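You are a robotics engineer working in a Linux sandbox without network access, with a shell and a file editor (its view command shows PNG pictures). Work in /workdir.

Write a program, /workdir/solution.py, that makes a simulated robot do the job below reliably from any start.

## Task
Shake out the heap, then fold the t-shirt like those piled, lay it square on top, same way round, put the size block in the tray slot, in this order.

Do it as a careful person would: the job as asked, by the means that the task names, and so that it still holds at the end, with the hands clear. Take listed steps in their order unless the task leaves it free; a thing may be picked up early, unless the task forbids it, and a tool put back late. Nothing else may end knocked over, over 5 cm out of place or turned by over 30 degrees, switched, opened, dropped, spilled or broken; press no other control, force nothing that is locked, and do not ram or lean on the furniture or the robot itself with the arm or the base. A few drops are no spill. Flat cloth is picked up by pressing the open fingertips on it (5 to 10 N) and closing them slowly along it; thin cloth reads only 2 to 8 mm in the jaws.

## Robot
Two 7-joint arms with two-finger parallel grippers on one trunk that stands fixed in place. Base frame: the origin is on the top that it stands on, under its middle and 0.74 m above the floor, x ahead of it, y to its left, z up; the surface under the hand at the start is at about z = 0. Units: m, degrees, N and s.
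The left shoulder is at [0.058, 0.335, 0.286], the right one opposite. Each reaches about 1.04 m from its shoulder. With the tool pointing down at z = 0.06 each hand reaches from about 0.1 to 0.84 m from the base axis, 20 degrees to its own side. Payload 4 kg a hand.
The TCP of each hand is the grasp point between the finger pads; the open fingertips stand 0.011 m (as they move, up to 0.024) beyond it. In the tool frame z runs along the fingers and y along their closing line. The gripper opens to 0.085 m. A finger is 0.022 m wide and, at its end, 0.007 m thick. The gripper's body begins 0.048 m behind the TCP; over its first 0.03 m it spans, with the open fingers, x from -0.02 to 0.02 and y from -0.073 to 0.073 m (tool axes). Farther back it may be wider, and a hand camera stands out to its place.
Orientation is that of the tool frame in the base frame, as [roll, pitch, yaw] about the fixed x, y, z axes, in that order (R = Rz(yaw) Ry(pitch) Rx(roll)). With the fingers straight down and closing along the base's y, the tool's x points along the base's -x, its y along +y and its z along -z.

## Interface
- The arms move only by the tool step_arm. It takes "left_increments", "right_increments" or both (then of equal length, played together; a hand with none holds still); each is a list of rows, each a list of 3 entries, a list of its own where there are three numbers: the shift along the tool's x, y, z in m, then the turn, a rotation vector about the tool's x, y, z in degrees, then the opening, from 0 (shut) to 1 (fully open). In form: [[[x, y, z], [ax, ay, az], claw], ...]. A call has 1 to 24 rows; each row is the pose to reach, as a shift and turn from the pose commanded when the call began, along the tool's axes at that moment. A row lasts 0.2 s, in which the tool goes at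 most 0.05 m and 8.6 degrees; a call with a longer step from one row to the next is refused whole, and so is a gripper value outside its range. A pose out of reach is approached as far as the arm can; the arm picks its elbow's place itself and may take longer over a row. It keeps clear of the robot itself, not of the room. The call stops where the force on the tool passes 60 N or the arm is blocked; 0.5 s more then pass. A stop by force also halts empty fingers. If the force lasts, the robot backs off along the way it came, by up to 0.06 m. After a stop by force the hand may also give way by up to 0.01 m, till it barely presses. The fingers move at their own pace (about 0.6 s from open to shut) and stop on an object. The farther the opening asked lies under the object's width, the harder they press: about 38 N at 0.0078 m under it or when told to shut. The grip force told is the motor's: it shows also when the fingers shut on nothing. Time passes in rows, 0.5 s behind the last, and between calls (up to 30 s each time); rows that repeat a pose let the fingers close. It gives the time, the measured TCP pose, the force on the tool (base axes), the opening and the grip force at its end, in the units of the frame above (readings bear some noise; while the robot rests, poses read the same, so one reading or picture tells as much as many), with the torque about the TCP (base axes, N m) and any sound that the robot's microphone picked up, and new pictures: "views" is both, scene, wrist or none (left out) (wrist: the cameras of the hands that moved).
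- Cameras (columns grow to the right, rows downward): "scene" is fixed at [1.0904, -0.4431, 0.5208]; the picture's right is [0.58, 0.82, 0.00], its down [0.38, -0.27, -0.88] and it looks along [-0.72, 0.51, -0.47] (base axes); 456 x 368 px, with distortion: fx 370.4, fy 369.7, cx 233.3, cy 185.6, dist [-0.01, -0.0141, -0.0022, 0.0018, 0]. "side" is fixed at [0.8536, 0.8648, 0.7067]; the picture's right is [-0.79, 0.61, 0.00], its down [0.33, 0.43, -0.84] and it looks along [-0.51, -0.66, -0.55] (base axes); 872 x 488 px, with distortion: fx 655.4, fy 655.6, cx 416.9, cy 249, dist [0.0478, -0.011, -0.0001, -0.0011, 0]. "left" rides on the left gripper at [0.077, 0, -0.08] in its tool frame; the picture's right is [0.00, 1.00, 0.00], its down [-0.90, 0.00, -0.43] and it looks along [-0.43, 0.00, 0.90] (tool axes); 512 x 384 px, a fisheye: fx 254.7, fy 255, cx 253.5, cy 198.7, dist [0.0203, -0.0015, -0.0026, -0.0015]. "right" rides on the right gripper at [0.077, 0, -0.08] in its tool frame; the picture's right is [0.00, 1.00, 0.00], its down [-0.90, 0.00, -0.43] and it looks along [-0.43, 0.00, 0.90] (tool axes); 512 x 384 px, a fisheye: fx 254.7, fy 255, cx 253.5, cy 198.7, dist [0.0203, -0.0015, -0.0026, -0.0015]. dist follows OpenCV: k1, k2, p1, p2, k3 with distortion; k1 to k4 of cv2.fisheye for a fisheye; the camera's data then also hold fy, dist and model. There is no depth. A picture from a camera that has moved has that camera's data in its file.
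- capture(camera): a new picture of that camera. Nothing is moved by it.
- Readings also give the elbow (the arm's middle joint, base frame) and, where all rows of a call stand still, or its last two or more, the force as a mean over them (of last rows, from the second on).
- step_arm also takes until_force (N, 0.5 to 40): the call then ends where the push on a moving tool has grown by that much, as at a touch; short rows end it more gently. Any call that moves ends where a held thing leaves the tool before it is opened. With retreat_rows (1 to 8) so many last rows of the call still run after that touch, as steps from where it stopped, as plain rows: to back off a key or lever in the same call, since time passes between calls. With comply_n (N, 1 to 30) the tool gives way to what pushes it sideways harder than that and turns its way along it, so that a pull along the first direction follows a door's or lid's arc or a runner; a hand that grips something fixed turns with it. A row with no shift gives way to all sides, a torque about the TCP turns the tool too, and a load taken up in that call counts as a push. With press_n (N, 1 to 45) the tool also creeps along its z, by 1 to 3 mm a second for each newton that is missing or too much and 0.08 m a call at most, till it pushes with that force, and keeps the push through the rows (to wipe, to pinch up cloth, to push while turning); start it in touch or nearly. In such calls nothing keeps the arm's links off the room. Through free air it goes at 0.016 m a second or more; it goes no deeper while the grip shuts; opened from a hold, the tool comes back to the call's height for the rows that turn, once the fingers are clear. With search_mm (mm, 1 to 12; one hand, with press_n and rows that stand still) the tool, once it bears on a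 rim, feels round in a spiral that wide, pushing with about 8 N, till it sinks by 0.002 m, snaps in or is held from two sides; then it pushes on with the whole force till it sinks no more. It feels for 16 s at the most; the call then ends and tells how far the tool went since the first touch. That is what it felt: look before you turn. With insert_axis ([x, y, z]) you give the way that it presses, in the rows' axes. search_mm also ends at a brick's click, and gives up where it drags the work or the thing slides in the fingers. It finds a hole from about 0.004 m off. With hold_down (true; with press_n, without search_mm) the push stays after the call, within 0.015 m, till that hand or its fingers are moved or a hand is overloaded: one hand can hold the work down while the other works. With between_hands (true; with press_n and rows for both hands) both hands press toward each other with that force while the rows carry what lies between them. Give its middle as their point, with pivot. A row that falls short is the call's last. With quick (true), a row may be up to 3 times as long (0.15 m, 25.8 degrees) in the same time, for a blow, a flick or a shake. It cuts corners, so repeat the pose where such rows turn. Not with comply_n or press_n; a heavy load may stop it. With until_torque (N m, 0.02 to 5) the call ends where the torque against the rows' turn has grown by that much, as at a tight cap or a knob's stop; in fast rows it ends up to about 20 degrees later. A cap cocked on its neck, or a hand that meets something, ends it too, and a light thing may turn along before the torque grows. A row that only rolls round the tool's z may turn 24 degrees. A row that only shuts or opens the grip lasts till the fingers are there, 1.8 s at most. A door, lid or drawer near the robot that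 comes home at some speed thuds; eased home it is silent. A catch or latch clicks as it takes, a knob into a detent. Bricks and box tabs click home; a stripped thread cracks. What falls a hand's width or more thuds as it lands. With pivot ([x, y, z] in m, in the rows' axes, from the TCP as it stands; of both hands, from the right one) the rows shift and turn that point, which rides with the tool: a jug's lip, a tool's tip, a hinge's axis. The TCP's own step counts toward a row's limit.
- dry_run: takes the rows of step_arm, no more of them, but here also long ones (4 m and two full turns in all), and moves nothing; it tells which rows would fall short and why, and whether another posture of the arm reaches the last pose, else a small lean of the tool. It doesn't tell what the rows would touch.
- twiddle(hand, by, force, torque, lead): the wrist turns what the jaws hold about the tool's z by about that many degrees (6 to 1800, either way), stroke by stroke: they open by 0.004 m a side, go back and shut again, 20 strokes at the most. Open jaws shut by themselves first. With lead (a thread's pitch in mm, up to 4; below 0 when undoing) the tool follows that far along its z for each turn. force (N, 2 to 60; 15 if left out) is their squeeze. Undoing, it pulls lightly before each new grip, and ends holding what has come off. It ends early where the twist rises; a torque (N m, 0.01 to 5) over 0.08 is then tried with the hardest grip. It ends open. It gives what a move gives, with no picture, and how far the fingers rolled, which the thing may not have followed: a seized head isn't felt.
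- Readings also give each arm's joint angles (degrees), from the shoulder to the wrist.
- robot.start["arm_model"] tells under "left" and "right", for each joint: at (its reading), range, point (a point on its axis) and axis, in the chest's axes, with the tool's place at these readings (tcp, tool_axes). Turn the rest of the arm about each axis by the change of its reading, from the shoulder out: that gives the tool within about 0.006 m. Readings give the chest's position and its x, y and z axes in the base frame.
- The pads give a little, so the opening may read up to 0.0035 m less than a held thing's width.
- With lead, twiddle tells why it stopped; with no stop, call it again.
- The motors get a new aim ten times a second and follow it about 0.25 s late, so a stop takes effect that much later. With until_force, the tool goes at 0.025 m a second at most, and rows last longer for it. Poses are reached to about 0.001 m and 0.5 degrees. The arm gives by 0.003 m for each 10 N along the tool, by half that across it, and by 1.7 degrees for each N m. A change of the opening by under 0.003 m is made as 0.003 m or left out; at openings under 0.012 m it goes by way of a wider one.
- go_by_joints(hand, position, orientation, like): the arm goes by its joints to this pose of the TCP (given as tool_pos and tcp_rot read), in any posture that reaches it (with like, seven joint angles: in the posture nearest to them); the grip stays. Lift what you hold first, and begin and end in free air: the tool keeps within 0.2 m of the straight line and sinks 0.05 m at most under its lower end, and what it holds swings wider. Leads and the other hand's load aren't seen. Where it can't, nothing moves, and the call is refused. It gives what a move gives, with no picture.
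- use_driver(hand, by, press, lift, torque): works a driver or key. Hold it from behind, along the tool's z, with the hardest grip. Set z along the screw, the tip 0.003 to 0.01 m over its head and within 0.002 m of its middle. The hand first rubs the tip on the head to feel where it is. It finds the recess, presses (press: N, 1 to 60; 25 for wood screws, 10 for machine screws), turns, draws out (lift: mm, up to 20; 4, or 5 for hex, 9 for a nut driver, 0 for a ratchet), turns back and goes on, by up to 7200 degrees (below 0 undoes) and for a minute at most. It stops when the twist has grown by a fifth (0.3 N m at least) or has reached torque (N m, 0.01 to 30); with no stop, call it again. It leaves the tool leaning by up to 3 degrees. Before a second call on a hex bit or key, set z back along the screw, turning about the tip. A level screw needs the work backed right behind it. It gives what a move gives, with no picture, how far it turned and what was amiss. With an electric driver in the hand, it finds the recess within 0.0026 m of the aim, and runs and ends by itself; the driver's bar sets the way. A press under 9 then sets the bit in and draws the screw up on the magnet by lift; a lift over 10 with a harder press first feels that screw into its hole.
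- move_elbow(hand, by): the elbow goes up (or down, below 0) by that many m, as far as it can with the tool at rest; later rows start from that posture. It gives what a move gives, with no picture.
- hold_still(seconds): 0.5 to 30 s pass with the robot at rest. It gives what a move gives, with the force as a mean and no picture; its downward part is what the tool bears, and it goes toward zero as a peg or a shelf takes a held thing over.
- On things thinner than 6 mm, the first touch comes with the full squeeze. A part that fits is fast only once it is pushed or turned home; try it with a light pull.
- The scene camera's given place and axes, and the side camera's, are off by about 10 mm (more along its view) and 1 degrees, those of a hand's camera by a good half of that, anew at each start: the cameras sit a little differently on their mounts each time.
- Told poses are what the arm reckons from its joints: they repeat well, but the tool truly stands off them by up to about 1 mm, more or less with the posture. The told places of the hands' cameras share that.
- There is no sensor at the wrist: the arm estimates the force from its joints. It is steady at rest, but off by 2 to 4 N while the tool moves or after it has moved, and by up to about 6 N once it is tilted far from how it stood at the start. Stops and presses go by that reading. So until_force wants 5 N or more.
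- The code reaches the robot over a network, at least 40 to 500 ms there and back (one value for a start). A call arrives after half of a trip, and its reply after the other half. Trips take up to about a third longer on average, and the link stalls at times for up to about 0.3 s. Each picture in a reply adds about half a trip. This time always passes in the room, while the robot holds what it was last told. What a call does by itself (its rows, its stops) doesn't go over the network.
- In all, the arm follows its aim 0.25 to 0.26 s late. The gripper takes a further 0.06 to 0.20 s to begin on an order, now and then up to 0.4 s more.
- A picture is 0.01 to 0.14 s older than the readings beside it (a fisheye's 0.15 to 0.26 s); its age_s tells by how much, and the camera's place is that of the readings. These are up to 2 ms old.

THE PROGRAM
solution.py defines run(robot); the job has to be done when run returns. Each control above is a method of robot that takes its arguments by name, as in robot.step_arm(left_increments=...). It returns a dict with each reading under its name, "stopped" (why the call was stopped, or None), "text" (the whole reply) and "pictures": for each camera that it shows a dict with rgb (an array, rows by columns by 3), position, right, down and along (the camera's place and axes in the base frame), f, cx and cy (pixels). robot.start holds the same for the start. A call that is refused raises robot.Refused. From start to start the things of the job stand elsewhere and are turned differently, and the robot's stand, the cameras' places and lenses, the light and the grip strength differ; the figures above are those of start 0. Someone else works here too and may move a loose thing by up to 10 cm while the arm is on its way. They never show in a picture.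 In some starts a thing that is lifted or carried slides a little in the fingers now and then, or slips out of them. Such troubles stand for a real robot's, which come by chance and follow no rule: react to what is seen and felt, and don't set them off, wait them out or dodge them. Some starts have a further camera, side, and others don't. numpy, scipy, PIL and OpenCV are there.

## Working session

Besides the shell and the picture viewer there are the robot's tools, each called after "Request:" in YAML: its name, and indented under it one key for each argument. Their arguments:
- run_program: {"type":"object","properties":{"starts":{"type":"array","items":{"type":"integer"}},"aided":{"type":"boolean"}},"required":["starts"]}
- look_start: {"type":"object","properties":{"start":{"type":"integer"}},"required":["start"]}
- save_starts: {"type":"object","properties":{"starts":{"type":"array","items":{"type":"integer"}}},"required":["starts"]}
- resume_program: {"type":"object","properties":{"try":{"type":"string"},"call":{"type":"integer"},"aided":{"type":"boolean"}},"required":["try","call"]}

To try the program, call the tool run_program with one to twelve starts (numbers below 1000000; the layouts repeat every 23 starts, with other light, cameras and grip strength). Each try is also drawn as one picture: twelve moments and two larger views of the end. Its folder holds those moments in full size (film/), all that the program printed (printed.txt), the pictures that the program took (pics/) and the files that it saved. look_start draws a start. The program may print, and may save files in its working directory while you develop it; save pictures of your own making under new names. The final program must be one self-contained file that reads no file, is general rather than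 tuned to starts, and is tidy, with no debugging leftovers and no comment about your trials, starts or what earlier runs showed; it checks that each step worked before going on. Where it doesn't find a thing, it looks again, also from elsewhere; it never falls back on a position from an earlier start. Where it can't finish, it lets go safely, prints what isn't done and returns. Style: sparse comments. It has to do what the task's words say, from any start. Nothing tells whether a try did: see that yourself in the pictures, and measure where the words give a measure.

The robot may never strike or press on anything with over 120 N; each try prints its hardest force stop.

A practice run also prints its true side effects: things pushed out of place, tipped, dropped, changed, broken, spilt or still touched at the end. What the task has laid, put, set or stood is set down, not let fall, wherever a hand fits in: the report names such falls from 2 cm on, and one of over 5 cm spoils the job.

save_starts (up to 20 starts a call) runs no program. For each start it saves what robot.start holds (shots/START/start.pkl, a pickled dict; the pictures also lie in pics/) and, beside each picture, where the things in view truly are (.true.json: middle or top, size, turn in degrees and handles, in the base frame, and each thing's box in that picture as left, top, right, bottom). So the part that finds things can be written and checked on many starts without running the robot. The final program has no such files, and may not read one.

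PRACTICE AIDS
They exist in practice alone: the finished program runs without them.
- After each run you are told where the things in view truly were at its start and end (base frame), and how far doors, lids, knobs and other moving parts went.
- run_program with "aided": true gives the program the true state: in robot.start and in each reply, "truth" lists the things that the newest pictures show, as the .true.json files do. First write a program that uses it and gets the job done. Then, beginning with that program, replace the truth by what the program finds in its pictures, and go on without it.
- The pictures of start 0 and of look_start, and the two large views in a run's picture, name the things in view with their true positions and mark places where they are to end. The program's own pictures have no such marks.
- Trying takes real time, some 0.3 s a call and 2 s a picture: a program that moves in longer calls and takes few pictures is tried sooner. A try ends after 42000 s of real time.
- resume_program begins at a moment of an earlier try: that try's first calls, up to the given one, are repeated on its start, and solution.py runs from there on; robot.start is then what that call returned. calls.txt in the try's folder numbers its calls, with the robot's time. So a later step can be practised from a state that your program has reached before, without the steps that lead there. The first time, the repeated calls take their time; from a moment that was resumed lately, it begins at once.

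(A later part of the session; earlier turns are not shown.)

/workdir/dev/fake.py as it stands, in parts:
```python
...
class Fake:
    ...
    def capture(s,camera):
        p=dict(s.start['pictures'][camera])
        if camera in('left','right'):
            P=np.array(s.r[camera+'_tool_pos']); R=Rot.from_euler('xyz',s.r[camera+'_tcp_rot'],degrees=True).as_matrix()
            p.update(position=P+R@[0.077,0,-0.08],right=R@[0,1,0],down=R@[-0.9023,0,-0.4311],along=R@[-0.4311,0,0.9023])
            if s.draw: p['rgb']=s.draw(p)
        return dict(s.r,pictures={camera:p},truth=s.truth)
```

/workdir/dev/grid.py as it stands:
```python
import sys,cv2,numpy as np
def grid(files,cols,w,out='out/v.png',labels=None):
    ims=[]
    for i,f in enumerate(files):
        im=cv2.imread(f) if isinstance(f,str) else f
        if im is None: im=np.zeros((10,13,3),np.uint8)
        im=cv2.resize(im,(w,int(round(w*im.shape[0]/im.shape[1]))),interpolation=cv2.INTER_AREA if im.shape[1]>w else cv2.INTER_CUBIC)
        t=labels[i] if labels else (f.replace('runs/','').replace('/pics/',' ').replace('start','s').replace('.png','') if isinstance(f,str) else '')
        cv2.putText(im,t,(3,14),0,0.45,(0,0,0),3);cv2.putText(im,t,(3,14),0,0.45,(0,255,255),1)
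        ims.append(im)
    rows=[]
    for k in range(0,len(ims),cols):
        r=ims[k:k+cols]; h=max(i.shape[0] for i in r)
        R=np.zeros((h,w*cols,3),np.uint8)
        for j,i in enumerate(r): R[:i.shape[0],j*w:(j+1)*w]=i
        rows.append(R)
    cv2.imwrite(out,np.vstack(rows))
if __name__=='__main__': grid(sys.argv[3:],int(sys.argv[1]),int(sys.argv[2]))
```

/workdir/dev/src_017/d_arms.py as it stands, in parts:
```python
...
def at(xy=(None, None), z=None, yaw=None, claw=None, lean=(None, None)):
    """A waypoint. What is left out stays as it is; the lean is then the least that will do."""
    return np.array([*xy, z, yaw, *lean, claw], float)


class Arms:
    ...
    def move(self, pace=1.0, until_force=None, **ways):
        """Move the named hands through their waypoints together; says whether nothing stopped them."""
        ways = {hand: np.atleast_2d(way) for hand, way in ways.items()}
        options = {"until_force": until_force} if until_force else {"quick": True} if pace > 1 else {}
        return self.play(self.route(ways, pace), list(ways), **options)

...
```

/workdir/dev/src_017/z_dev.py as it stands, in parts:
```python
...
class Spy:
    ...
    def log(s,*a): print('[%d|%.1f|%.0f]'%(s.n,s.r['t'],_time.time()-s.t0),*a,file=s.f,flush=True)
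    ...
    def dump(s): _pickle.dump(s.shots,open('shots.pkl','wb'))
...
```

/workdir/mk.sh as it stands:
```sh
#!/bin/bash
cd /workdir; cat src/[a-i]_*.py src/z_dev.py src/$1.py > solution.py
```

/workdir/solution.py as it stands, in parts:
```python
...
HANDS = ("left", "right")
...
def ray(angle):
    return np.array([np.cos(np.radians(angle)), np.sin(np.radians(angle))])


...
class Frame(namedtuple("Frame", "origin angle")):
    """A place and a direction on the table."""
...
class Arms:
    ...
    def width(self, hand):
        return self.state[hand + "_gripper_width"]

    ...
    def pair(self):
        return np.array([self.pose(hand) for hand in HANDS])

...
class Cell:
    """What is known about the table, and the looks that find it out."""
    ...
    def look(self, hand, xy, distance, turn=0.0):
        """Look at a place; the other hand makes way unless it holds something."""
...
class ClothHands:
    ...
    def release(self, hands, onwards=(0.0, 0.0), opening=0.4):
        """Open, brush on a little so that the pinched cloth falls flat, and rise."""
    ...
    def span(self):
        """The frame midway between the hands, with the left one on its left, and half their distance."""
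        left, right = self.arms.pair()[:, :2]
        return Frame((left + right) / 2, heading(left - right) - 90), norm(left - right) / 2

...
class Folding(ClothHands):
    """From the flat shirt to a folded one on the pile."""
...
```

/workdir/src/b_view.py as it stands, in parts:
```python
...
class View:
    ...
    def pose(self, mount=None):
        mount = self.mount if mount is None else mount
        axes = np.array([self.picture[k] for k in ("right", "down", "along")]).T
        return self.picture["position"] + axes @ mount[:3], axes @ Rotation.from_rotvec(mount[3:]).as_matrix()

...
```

View /workdir/out/v.png

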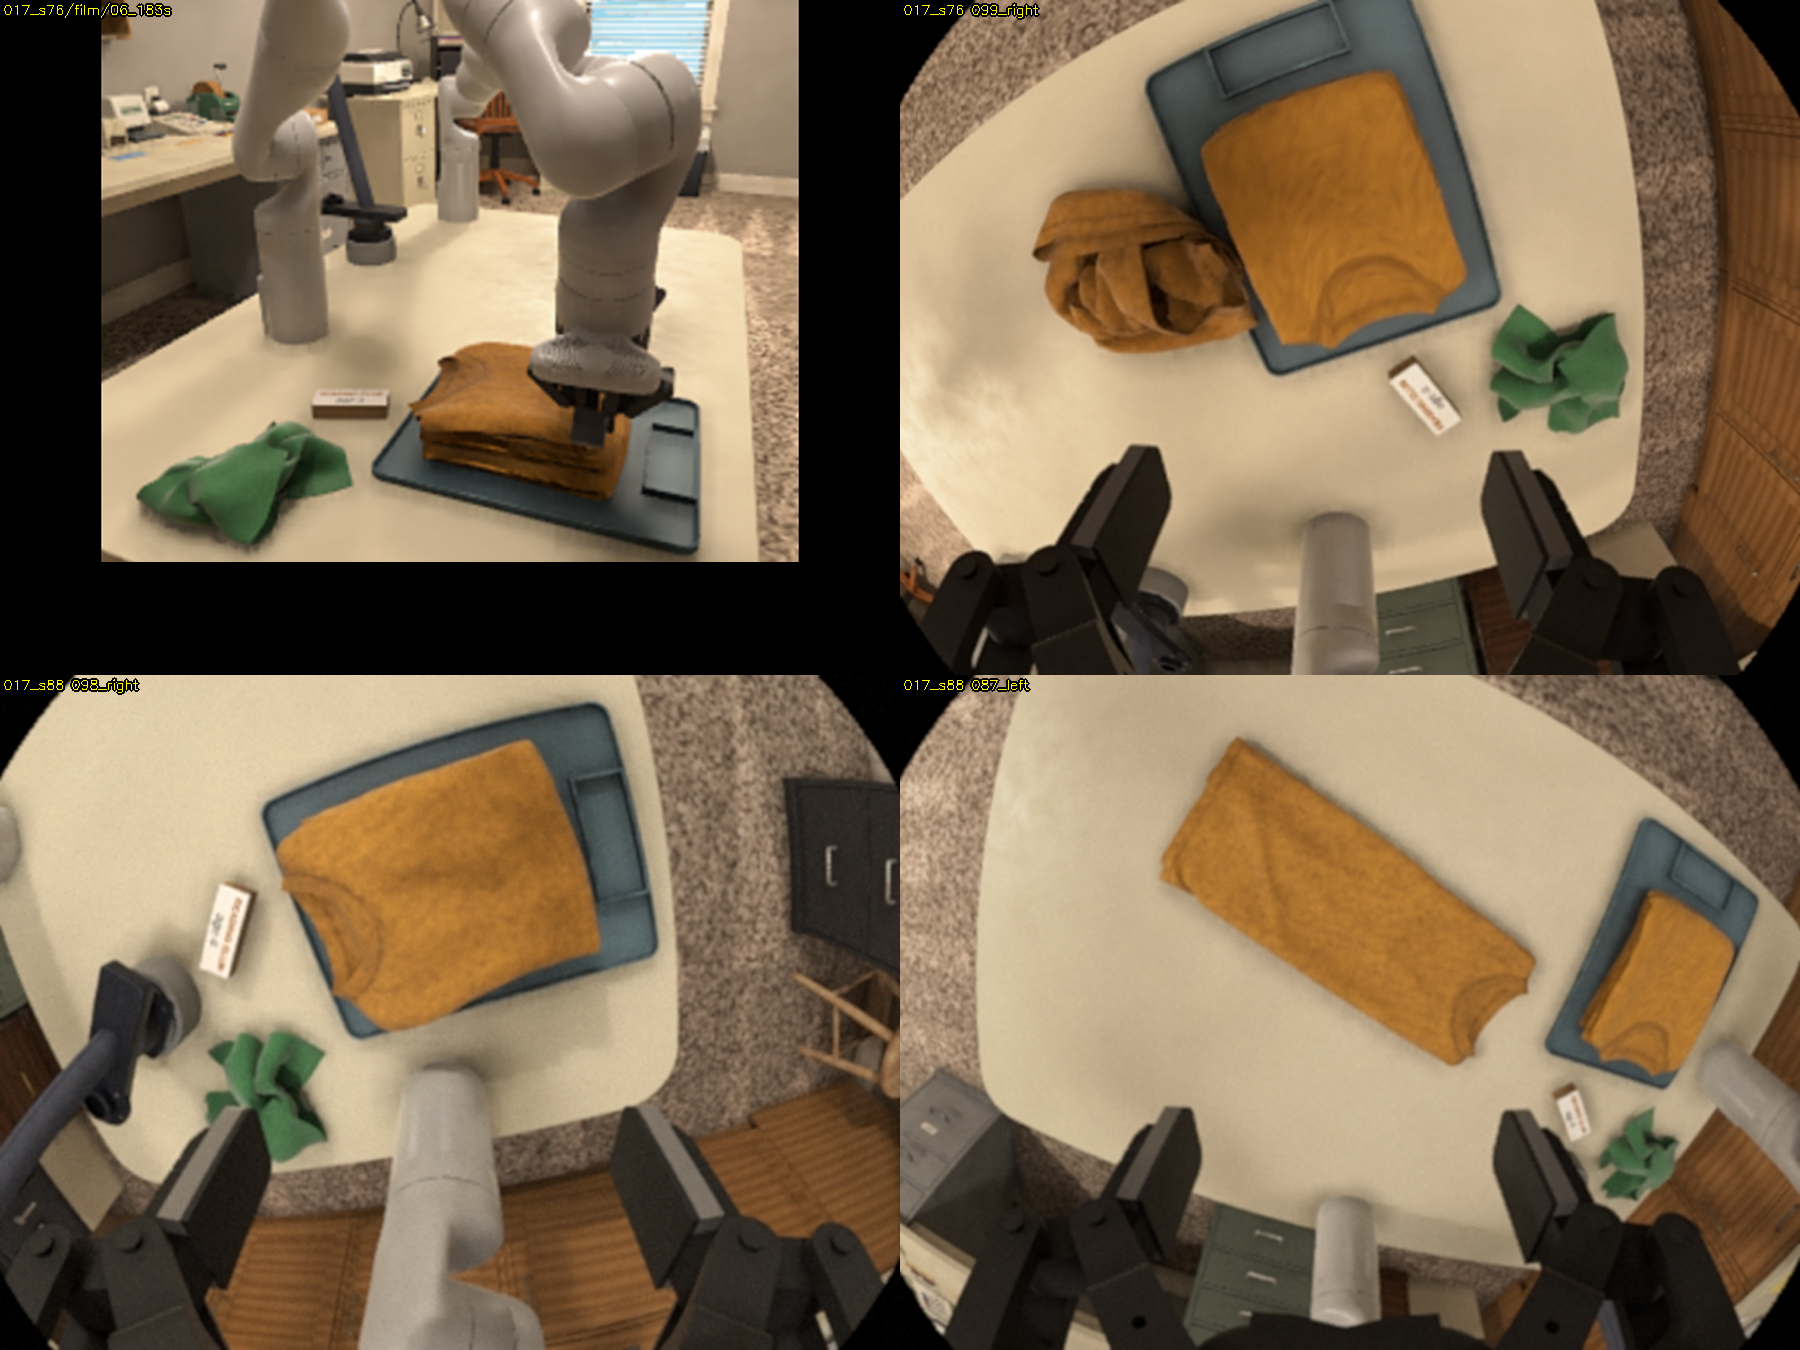

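```bash
cd /workdir; cat > src/x7.py <<'EOF'

def run(robot):
    spy=Spy(robot); cell=Cell(spy); spy.arms=cell.arms
    cell.tray=Frame(np.array([0.481,-0.458]),0); F=Folding(cell)
    def shots():
        for c in ('left','right','scene','side'):
            try: spy.capture(camera=c)
            except Exception: pass
    try:
        frame,_=F.span(); spy.log(frame,cell.arms.pair(),[cell.arms.width(h) for h in HANDS])
        F.release(HANDS,0.02*ray(frame.angle),0.35)
        shots()
        cell.look('right',np.array([0.45,-0.456]),0.42)
        shots()
    except Exception:
        spy.log(_tb.format_exc())
    spy.dump()
EOF
cp solution.py dev/last_good.py; ./mk.sh x7; python -c "import ast;ast.parse(open('/workdir/solution.py').read())"
```

```text
(no output)
```

Request:
resume_program:
  try: "017_start76"
  call: 73

```text
start 76: the program ran to its end; ended at 190 s after 11 calls; force stops 1, the hardest at 68 N; side effects: none; picture: runs/018_start76/film.png
truly, at the start (base frame, m): orange club t-shirt middle [0.241, 0.311, 0.034], its own corners (two of the hem, then the upper outer ends) [[0.245, 0.242, 0.002], [0.243, 0.298, 0.001], [0.334, 0.344, 0.001], [0.163, 0.248, 0.005]], the middle of its top edge [0.242, 0.403, 0.002], 21% lying open; size block middle [0.247, -0.489, 0.011], turned 22.0 degrees; tray slot top [0.615, -0.452, 0.004], turned 92.0 degrees; folded orange club t-shirt middle [0.452, -0.456, 0.035], turned 94.0 degrees; folded orange club t-shirt middle [0.458, -0.461, 0.014], turned 91.0 degrees; shirt tray middle [0.482, -0.458, 0.007], turned 92.0 degrees
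truly, at the end (base frame, m): orange club t-shirt middle [0.523, -0.407, 0.067], its own corners (two of the hem, then the upper outer ends) [[0.451, -0.393, 0.05], [0.542, -0.307, 0.004], [0.589, -0.372, 0.093], [0.505, -0.355, 0.074]], the middle of its top edge [0.493, -0.313, 0.063], 19% lying open; size block middle [0.247, -0.489, 0.011], turned 22.0 degrees; tray slot top [0.615, -0.452, 0.004], turned 92.0 degrees; folded orange club t-shirt middle [0.452, -0.456, 0.035], turned 94.0 degrees; shirt tray middle [0.482, -0.458, 0.007], turned 92.0 degrees; folded orange club t-shirt middle [0.458, -0.461, 0.014], turned 91.0 degrees; green cloth middle [0.227, -0.65, 0.021], its own corners [[0.192, -0.566, 0.023], [0.319, -0.606, 0.003], [0.259, -0.626, 0.043], [0.134, -0.637, 0.001]], 30% lying open
```

```bash
cd /workdir; cat runs/018_start76/log.txt | cut -c1-260; ls runs/018_start76/pics | grep png; python dev/grid.py 4 480 $(ls runs/018_start76/pics/*.png | tail -8)
```

```text
[0|182.9|0] Frame(origin=array([ 0.536, -0.452]), angle=np.float64(5.259642769085929)) [[   0.531   -0.392    0.07   -85.028    6.263  -28.889    0.   ]
 [   0.542   -0.512    0.071 -265.017   -1.343   21.967    0.   ]] [0.008, 0.0073]
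[1|185.6|80]  release<<module> (5)   
       l [0.549, -0.368, 0.135, -84.578, 6.622, -29.431, 0.0] F [2.6, -3.0, -2.6] w 0.03 j [58, 68, 38, 29, -55, 64, -131]
       r [0.565, -0.526, 0.136, -264.835, -1.299, 21.772, 0.0] F [-1.3, 3.6, -1.9] w 0.03 j [-34, 48, -5, 64, -14, 80, -50]
[2|185.6|85] capture left shots<<module> #0
[3|185.6|92] capture right shots<<module> #1
[4|185.6|99] capture scene shots<<module> #2
[5|185.6|107] capture side shots<<module> #3
[6|188.6|158]  look<<module> (11) {'quick': True} stopped in row 3 (right hand): the force on the tool passed its limit at 68 N (the readings are from after the stop); the commanded pose is now the me 
       l [0.512, -0.233, 0.19, -93.148, 6.2, -30.694, 0.35] F [1.3, 0.8, -2.3] w 0.046 j [61, 45, 35, 72, -56, 55, -98]
       r [0.56, -0.444, 0.181, -255.849, 1.147, 28.651, 0.35] F [0.5, -0.7, -0.7] w 0.0467 j [-34, 42, -9, 73, -21, 79, -43]
[7|188.6|163] capture right look<<module> #4
[8|188.6|172] capture left shots<<module> #5
[9|188.6|179] capture right shots<<module> #6
[10|188.6|186] capture scene shots<<module> #7
[11|188.6|191] capture side shots<<module> #8
099_left.png
100_right.png
101_scene.png
102_side.png
104_right.png
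105_left.png
106_right.png
107_scene.png
108_side.png
```

View /workdir/out/v.png

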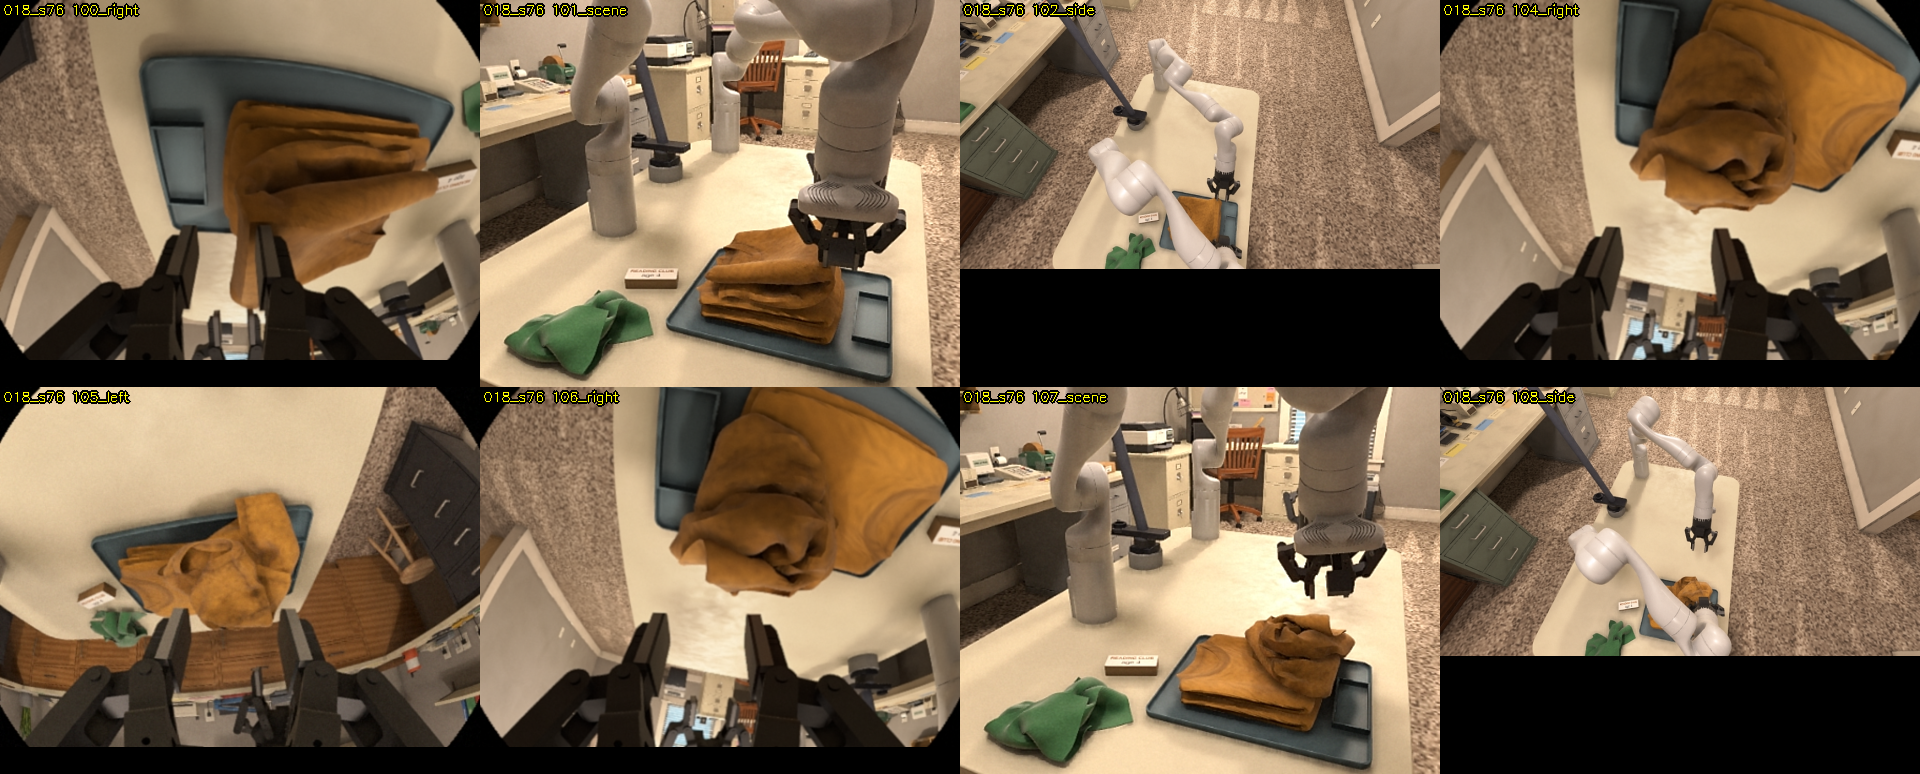

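```bash
cd /workdir; python - <<'EOF'
import sys; sys.path.insert(0,'dev')
from grid import *
P='runs/018_start76/pics/'
ims=[cv2.imread(P+'099_left.png')[100:384,100:420],cv2.imread(P+'100_right.png')[100:384,130:450],cv2.imread(P+'101_scene.png')[150:368,200:456],cv2.imread(P+'102_side.png')[270:488,340:600]]
ims=[np.clip(255*(i/255.)**0.7,0,255).astype(np.uint8) for i in ims]
grid(ims,2,800)
EOF
```

```text
(no output)
```

View /workdir/out/v.png

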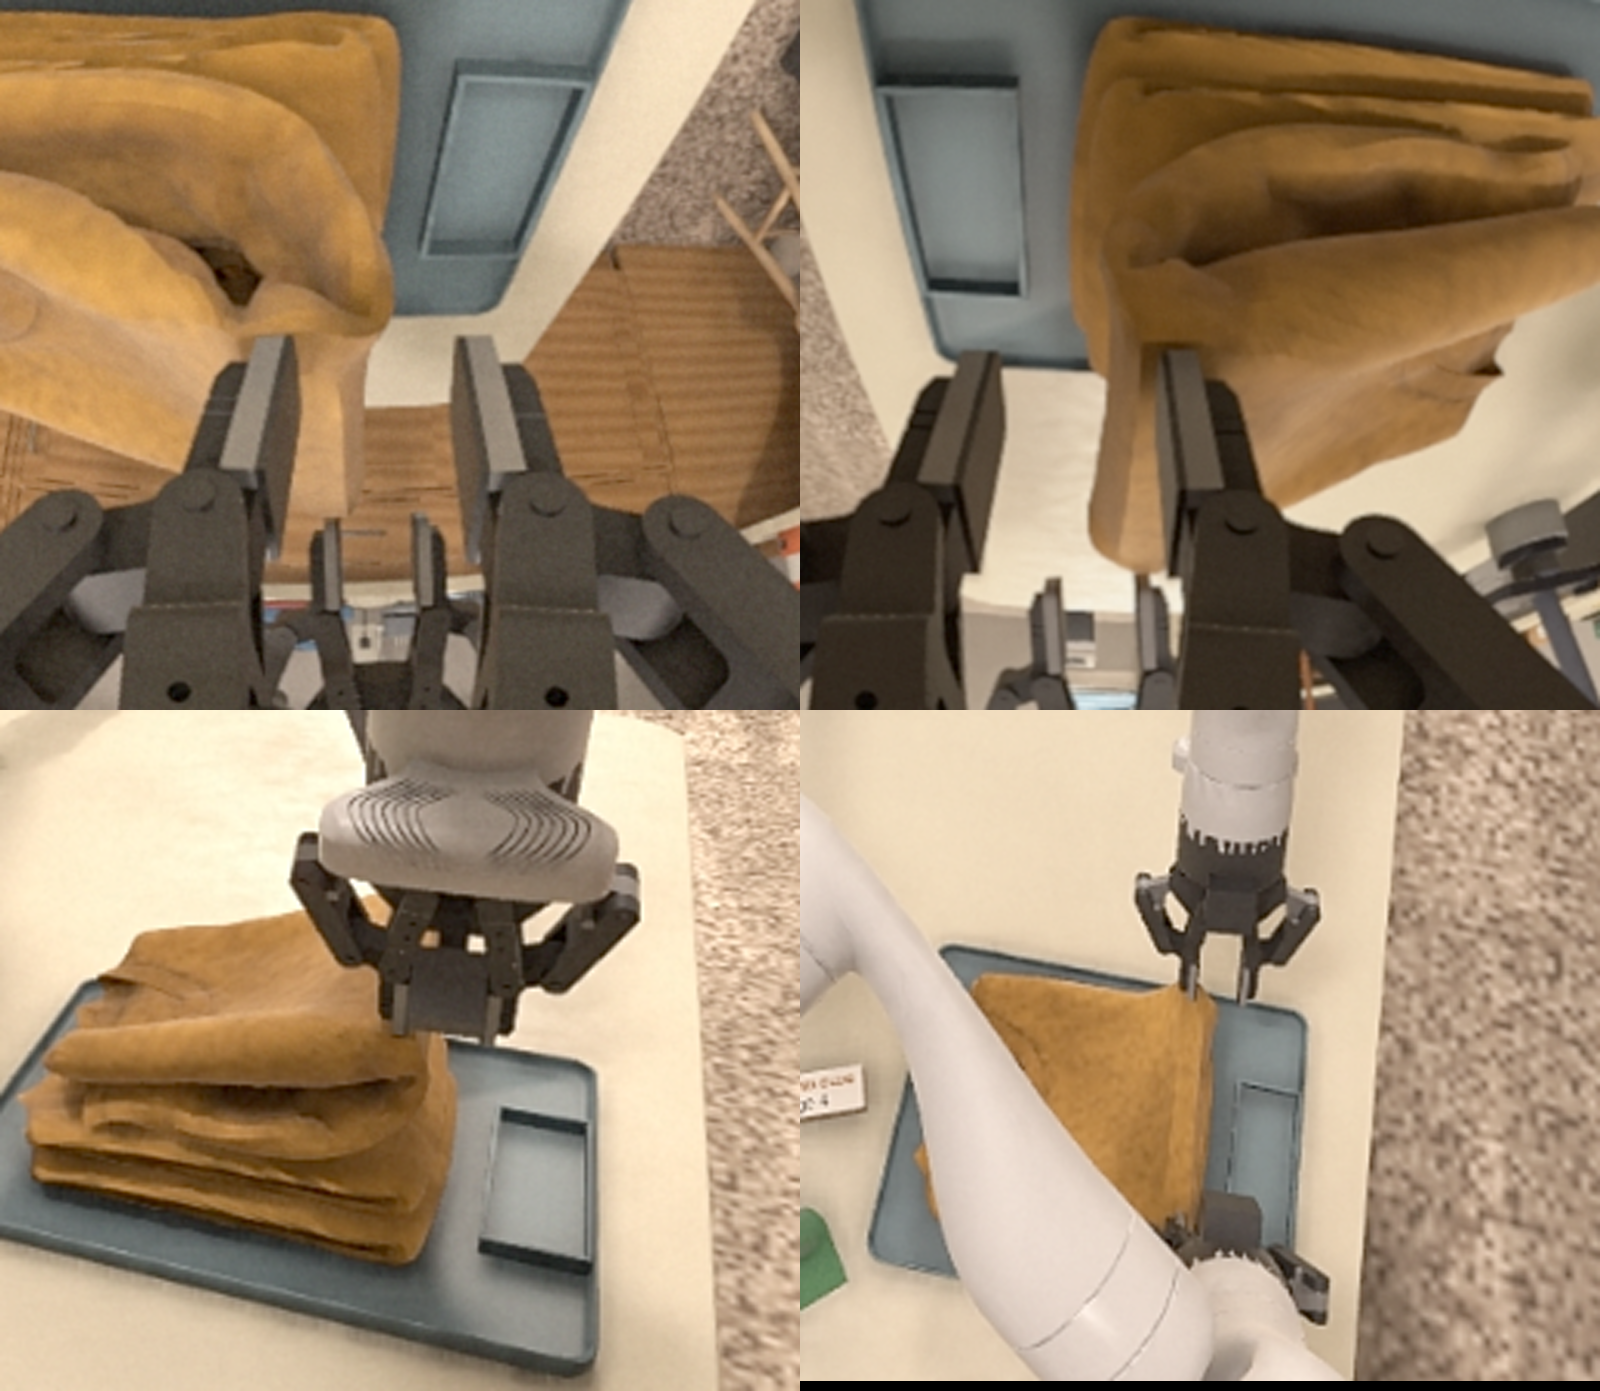

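```bash
cd /workdir; ls -l --time-style=full-iso runs/018_start76 runs/018_start76/pics | head -20; cat > src/x7.py <<'EOF'

def run(robot):
    spy=Spy(robot); cell=Cell(spy); spy.arms=cell.arms; arms=cell.arms
    cell.tray=Frame(np.array([0.481,-0.458]),0); F=Folding(cell)
    def shots(cs=('left','right','scene')):
        for c in cs: spy.capture(camera=c)
    try:
        frame,_=F.span(); P={h:arms.pose(h) for h in HANDS}
        shots()
        arms.move(**{h:[at(claw=0.35),at()] for h in HANDS}); shots()
        arms.move(**{h:[np.r_[P[h][:2]+0.02*ray(frame.angle),P[h][2]+0.003,P[h][3:6],0.35]] for h in HANDS}); shots()
        arms.move(**{h:[np.r_[P[h][:2]+0.02*ray(frame.angle),P[h][2]+0.025,P[h][3:6],0.7]] for h in HANDS}); shots()
        arms.move(**{h:[np.r_[P[h][:2]+0.02*ray(frame.angle),0.135,P[h][3:6],0.7]] for h in HANDS}); shots()
    except Exception:
        spy.log(_tb.format_exc())
    spy.dump()
EOF
./mk.sh x7
```

```text
runs/018_start76:
total 7852
-rw-r--r-- 1 agent agent    1605 1970-01-01 00:00:00.000000000 +0000 calls.txt
drwxr-xr-x 2 agent agent    4096 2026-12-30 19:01:33.815126418 +0000 film
-rw-r--r-- 1 agent agent 1441671 1970-01-01 00:00:00.000000000 +0000 film.png
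-rw-r--r-- 1 agent agent    1376 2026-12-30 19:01:08.775127542 +0000 log.txt
drwxr-xr-x 2 agent agent    4096 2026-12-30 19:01:08.751943438 +0000 pics
-rw-r--r-- 1 agent agent       0 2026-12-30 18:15:20.031001486 +0000 printed.txt
-rw-r--r-- 1 agent agent 6515209 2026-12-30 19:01:08.779127542 +0000 shots.pkl
-rw-r--r-- 1 agent agent   63936 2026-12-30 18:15:19.474062263 +0000 solution.py

runs/018_start76/pics:
total 3332
-rw-r--r-- 1 agent agent    278 1970-01-01 00:00:00.000000000 +0000 099_left.json
-rw-r--r-- 1 agent agent 308706 1970-01-01 00:00:00.000000000 +0000 099_left.png
-rw-r--r-- 1 agent agent    278 1970-01-01 00:00:00.000000000 +0000 100_right.json
-rw-r--r-- 1 agent agent 253329 1970-01-01 00:00:00.000000000 +0000 100_right.png
-rw-r--r-- 1 agent agent    274 1970-01-01 00:00:00.000000000 +0000 101_scene.json
-rw-r--r-- 1 agent agent 267253 1970-01-01 00:00:00.000000000 +0000 101_scene.png
-rw-r--r-- 1 agent agent    276 1970-01-01 00:00:00.000000000 +0000 102_side.json
```

Request:
resume_program:
  try: "017_start76"
  call: 73

```text
start 76: the program ran to its end; ended at 194 s after 19 calls; force stops 0; side effects: none; picture: runs/019_start76/film.png
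truly, at the start (base frame, m): orange club t-shirt middle [0.241, 0.311, 0.034], its own corners (two of the hem, then the upper outer ends) [[0.245, 0.242, 0.002], [0.243, 0.298, 0.001], [0.334, 0.344, 0.001], [0.163, 0.248, 0.005]], the middle of its top edge [0.242, 0.403, 0.002], 21% lying open; size block middle [0.247, -0.489, 0.011], turned 22.0 degrees; tray slot top [0.615, -0.452, 0.004], turned 92.0 degrees; folded orange club t-shirt middle [0.452, -0.456, 0.035], turned 94.0 degrees; folded orange club t-shirt middle [0.458, -0.461, 0.014], turned 91.0 degrees; shirt tray middle [0.482, -0.458, 0.007], turned 92.0 degrees
truly, at the end (base frame, m): orange club t-shirt middle [0.468, -0.456, 0.059], its own corners (two of the hem, then the upper outer ends) [[0.384, -0.493, 0.056], [0.377, -0.437, 0.052], [0.425, -0.465, 0.05], [0.436, -0.415, 0.063]], the middle of its top edge [0.354, -0.462, 0.047], 27% lying open; size block middle [0.247, -0.489, 0.011], turned 22.0 degrees; tray slot top [0.615, -0.452, 0.004], turned 92.0 degrees; folded orange club t-shirt middle [0.452, -0.456, 0.035], turned 94.0 degrees; shirt tray middle [0.482, -0.458, 0.007], turned 92.0 degrees; folded orange club t-shirt middle [0.458, -0.461, 0.014], turned 91.0 degrees; green cloth middle [0.227, -0.65, 0.021], its own corners [[0.192, -0.566, 0.023], [0.319, -0.606, 0.003], [0.259, -0.626, 0.043], [0.134, -0.637, 0.001]], 30% lying open
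```

```bash
cd /workdir; cat > dev/rel.py <<'EOF'
import sys,glob; sys.path.insert(0,'dev')
from grid import *
fs=sorted(glob.glob(f'runs/{sys.argv[1]}/pics/*.png')); cols=[]
for cam,box in (('left',(100,384,100,420)),('right',(100,384,110,430)),('scene',(140,368,200,456))):
    cols.append([np.clip(255*(cv2.imread(f)[box[0]:box[1],box[2]:box[3]]/255.)**0.7,0,255).astype(np.uint8) for f in fs if f.endswith(cam+'.png')])
n=max(map(len,cols)); grid([im for c in cols for im in c],n,min(500,2000//n))
EOF
python dev/rel.py 019_start76; grep -v capture runs/019_start76/log.txt | cut -c1-200
```

```text
[4|186.5|117]  <module><_run_code (2)   
       l [0.531, -0.392, 0.071, -84.676, 6.266, -28.965, 0.0] F [1.7, -1.6, -0.7] w 0.03 j [60, 74, 39, 28, -57, 60, -132]
       r [0.542, -0.512, 0.071, -264.917, -1.39, 22.064, 0.0] F [-1.6, 1.3, -1.5] w 0.03 j [-35, 50, -6, 75, -14, 69, -47]
[8|189.1|177]  <module><_run_code (1)   
       l [0.554, -0.387, 0.07, -85.056, 7.689, -30.295, 0.35] F [-1.1, 0.4, -2.9] w 0.03 j [58, 74, 38, 29, -57, 58, -129]
       r [0.563, -0.512, 0.075, -264.853, -1.179, 21.582, 0.35] F [-0.7, 1.8, 1.1] w 0.03 j [-34, 51, -6, 71, -14, 71, -49]
[12|191.4|223]  <module><_run_code (1)   
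       l [0.55, -0.391, 0.095, -85.043, 7.646, -31.1, 0.35] F [2.4, -1.3, -3.1] w 0.06 j [58, 72, 38, 28, -57, 60, -130]
       r [0.562, -0.511, 0.096, -265.417, -1.198, 22.075, 0.35] F [-0.3, 1.4, -1.6] w 0.06 j [-34, 50, -6, 70, -15, 74, -50]
[16|193.1|231]  <module><_run_code (1)   
       l [0.551, -0.39, 0.134, -84.715, 8.475, -31.511, 0.7] F [-0.4, 0.8, -3.9] w 0.06 j [58, 70, 38, 28, -55, 61, -132]
       r [0.562, -0.51, 0.135, -264.917, -1.381, 21.964, 0.7] F [1.4, 1.3, -2.0] w 0.06 j [-34, 47, -5, 67, -15, 78, -51]
```

View /workdir/out/v.png

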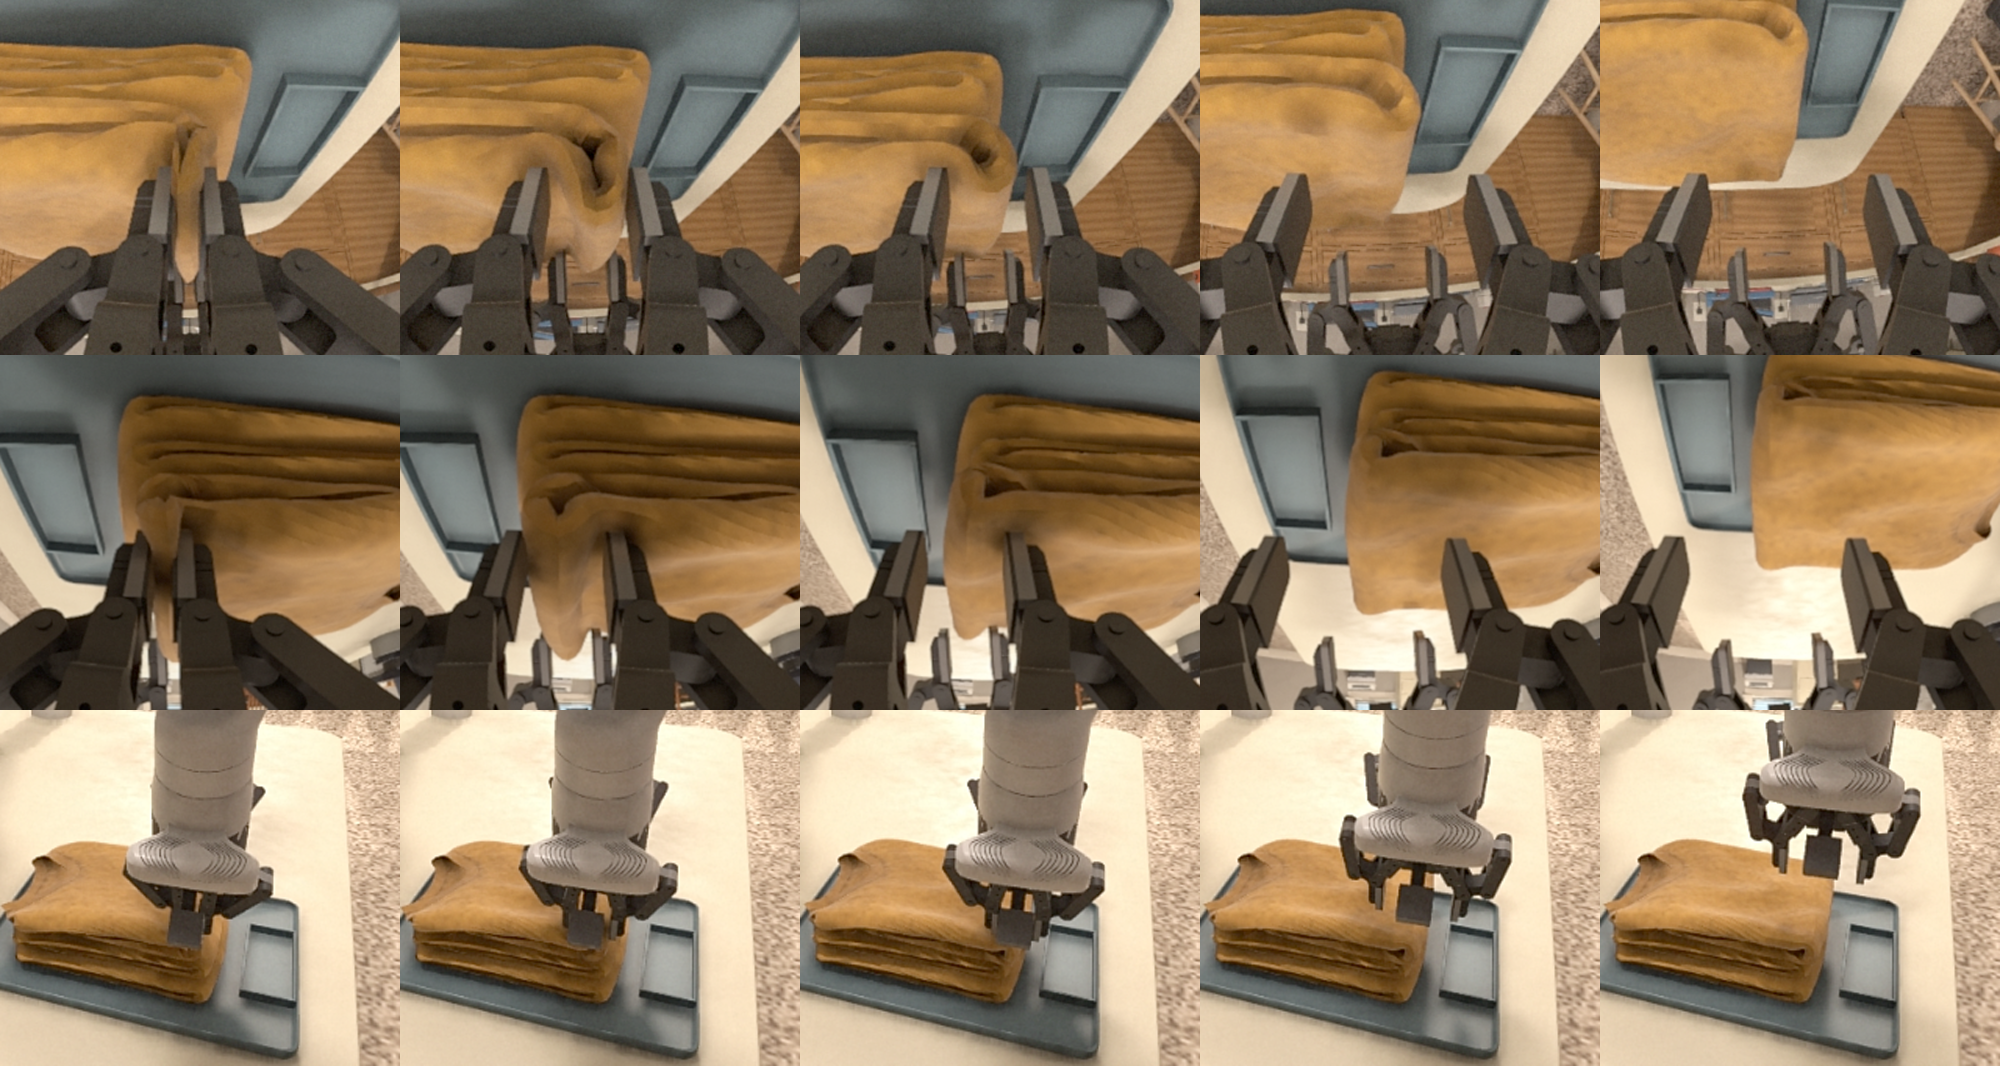

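```bash
cd /workdir; cat > dev/mkrel.sh <<'EOF'
#!/bin/bash
cd /workdir; cat > src/x7.py <<EOT

def run(robot):
    spy=Spy(robot); cell=Cell(spy); spy.arms=cell.arms; arms=cell.arms
    cell.tray=Frame(np.array([0.481,-0.458]),0); F=Folding(cell)
    def shots(cs=('left','right','scene')):
        for c in cs: spy.capture(camera=c)
    try:
        frame,_=F.span(); P={h:arms.pose(h) for h in HANDS}
        def B(h,dz=0.003,claw=0.35,on=0.02): return np.r_[P[h][:2]+on*ray(frame.angle),P[h][2]+dz,P[h][3:6],claw]
        $1
        shots()
    except Exception:
        spy.log(_tb.format_exc())
    spy.dump()
EOT
./mk.sh x7
EOF
chmod +x dev/mkrel.sh; dev/mkrel.sh "arms.move(**{h:[at(claw=0.35),at(),B(h),B(h,0.03,0.6),B(h,0.065,0.6)] for h in HANDS})"; tail -12 solution.py
```

```text
    spy=Spy(robot); cell=Cell(spy); spy.arms=cell.arms; arms=cell.arms
    cell.tray=Frame(np.array([0.481,-0.458]),0); F=Folding(cell)
    def shots(cs=('left','right','scene')):
        for c in cs: spy.capture(camera=c)
    try:
        frame,_=F.span(); P={h:arms.pose(h) for h in HANDS}
        def B(h,dz=0.003,claw=0.35,on=0.02): return np.r_[P[h][:2]+on*ray(frame.angle),P[h][2]+dz,P[h][3:6],claw]
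        arms.move(**{h:[at(claw=0.35),at(),B(h),B(h,0.03,0.6),B(h,0.065,0.6)] for h in HANDS})
        shots()
    except Exception:
        spy.log(_tb.format_exc())
    spy.dump()
```

Request:
resume_program:
  try: "017_start76"
  call: 73

```text
start 76: the program ran to its end; ended at 187 s after 4 calls; force stops 0; side effects: none; picture: runs/020_start76/film.png
truly, at the start (base frame, m): orange club t-shirt middle [0.241, 0.311, 0.034], its own corners (two of the hem, then the upper outer ends) [[0.245, 0.242, 0.002], [0.243, 0.298, 0.001], [0.334, 0.344, 0.001], [0.163, 0.248, 0.005]], the middle of its top edge [0.242, 0.403, 0.002], 21% lying open; size block middle [0.247, -0.489, 0.011], turned 22.0 degrees; tray slot top [0.615, -0.452, 0.004], turned 92.0 degrees; folded orange club t-shirt middle [0.452, -0.456, 0.035], turned 94.0 degrees; folded orange club t-shirt middle [0.458, -0.461, 0.014], turned 91.0 degrees; shirt tray middle [0.482, -0.458, 0.007], turned 92.0 degrees
truly, at the end (base frame, m): orange club t-shirt middle [0.468, -0.456, 0.059], its own corners (two of the hem, then the upper outer ends) [[0.384, -0.493, 0.056], [0.376, -0.438, 0.051], [0.424, -0.465, 0.05], [0.436, -0.415, 0.063]], the middle of its top edge [0.353, -0.462, 0.047], 27% lying open; size block middle [0.247, -0.489, 0.011], turned 22.0 degrees; tray slot top [0.615, -0.452, 0.004], turned 92.0 degrees; folded orange club t-shirt middle [0.452, -0.456, 0.035], turned 94.0 degrees; shirt tray middle [0.482, -0.458, 0.007], turned 92.0 degrees; folded orange club t-shirt middle [0.458, -0.461, 0.014], turned 91.0 degrees; green cloth middle [0.227, -0.65, 0.021], its own corners [[0.192, -0.566, 0.023], [0.319, -0.606, 0.003], [0.259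, -0.626, 0.043], [0.134, -0.637, 0.001]], 30% lying open
```

```bash
cd /workdir; dev/mkrel.sh "arms.move(**{h:[at(claw=0.35),at(),at()] for h in HANDS}); arms.move(**{h:[B(h),back_off(B(h),0.045),at(z=0.135,lean=P[h][4:6])] for h in HANDS})"
```

```text
(no output)
```

Request:
resume_program:
  try: "017_start76"
  call: 73

```text
start 76: the program ran to its end; ended at 189 s after 5 calls; force stops 0; side effects: none; picture: runs/021_start76/film.png
truly, at the start (base frame, m): orange club t-shirt middle [0.241, 0.311, 0.034], its own corners (two of the hem, then the upper outer ends) [[0.245, 0.242, 0.002], [0.243, 0.298, 0.001], [0.334, 0.344, 0.001], [0.163, 0.248, 0.005]], the middle of its top edge [0.242, 0.403, 0.002], 21% lying open; size block middle [0.247, -0.489, 0.011], turned 22.0 degrees; tray slot top [0.615, -0.452, 0.004], turned 92.0 degrees; folded orange club t-shirt middle [0.452, -0.456, 0.035], turned 94.0 degrees; folded orange club t-shirt middle [0.458, -0.461, 0.014], turned 91.0 degrees; shirt tray middle [0.482, -0.458, 0.007], turned 92.0 degrees
truly, at the end (base frame, m): orange club t-shirt middle [0.467, -0.453, 0.059], its own corners (two of the hem, then the upper outer ends) [[0.383, -0.494, 0.056], [0.376, -0.438, 0.051], [0.424, -0.465, 0.05], [0.433, -0.415, 0.063]], the middle of its top edge [0.352, -0.464, 0.047], 26% lying open; size block middle [0.247, -0.489, 0.011], turned 22.0 degrees; tray slot top [0.615, -0.452, 0.004], turned 92.0 degrees; folded orange club t-shirt middle [0.452, -0.456, 0.035], turned 94.0 degrees; shirt tray middle [0.482, -0.458, 0.007], turned 92.0 degrees; folded orange club t-shirt middle [0.458, -0.461, 0.014], turned 91.0 degrees; green cloth middle [0.227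, -0.65, 0.021], its own corners [[0.192, -0.566, 0.023], [0.319, -0.606, 0.003], [0.259, -0.626, 0.043], [0.134, -0.637, 0.001]], 30% lying open
```

```bash
cd /workdir; python dev/grid.py 3 560 runs/020_start76/pics/*.png runs/021_start76/pics/*.png; grep -v capture runs/02[01]_start76/log.txt | cut -c1-220
```

```text
runs/020_start76/log.txt:[1|186.4|79]  <module><_run_code (5)   
runs/020_start76/log.txt:       l [0.554, -0.387, 0.132, -84.597, 8.555, -31.793, 0.0] F [2.7, -0.1, -2.7] w 0.0508 j [58, 69, 38, 29, -56, 61, -130]
runs/020_start76/log.txt:       r [0.564, -0.511, 0.136, -264.953, -1.142, 21.584, 0.0] F [-0.2, 0.6, -0.9] w 0.0512 j [-34, 47, -5, 67, -14, 78, -51]
runs/021_start76/log.txt:[1|186.0|96]  <module><_run_code (3)   
runs/021_start76/log.txt:       l [0.531, -0.391, 0.071, -84.679, 6.614, -28.736, 0.0] F [1.8, -0.8, -2.6] w 0.03 j [60, 74, 39, 29, -56, 60, -131]
runs/021_start76/log.txt:       r [0.542, -0.512, 0.07, -264.898, -1.492, 22.055, 0.0] F [-1.2, 1.6, -0.7] w 0.03 j [-35, 50, -6, 75, -14, 69, -47]
runs/021_start76/log.txt:[2|188.0|131]  <module><_run_code (3)   
runs/021_start76/log.txt:       l [0.548, -0.367, 0.13, -84.976, 6.114, -28.997, 0.35] F [1.0, -0.8, -2.5] w 0.03 j [58, 69, 38, 29, -55, 65, -130]
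runs/021_start76/log.txt:       r [0.564, -0.528, 0.136, -264.934, -1.244, 21.575, 0.35] F [-1.1, 0.7, -3.0] w 0.03 j [-35, 48, -5, 64, -14, 80, -50]
```

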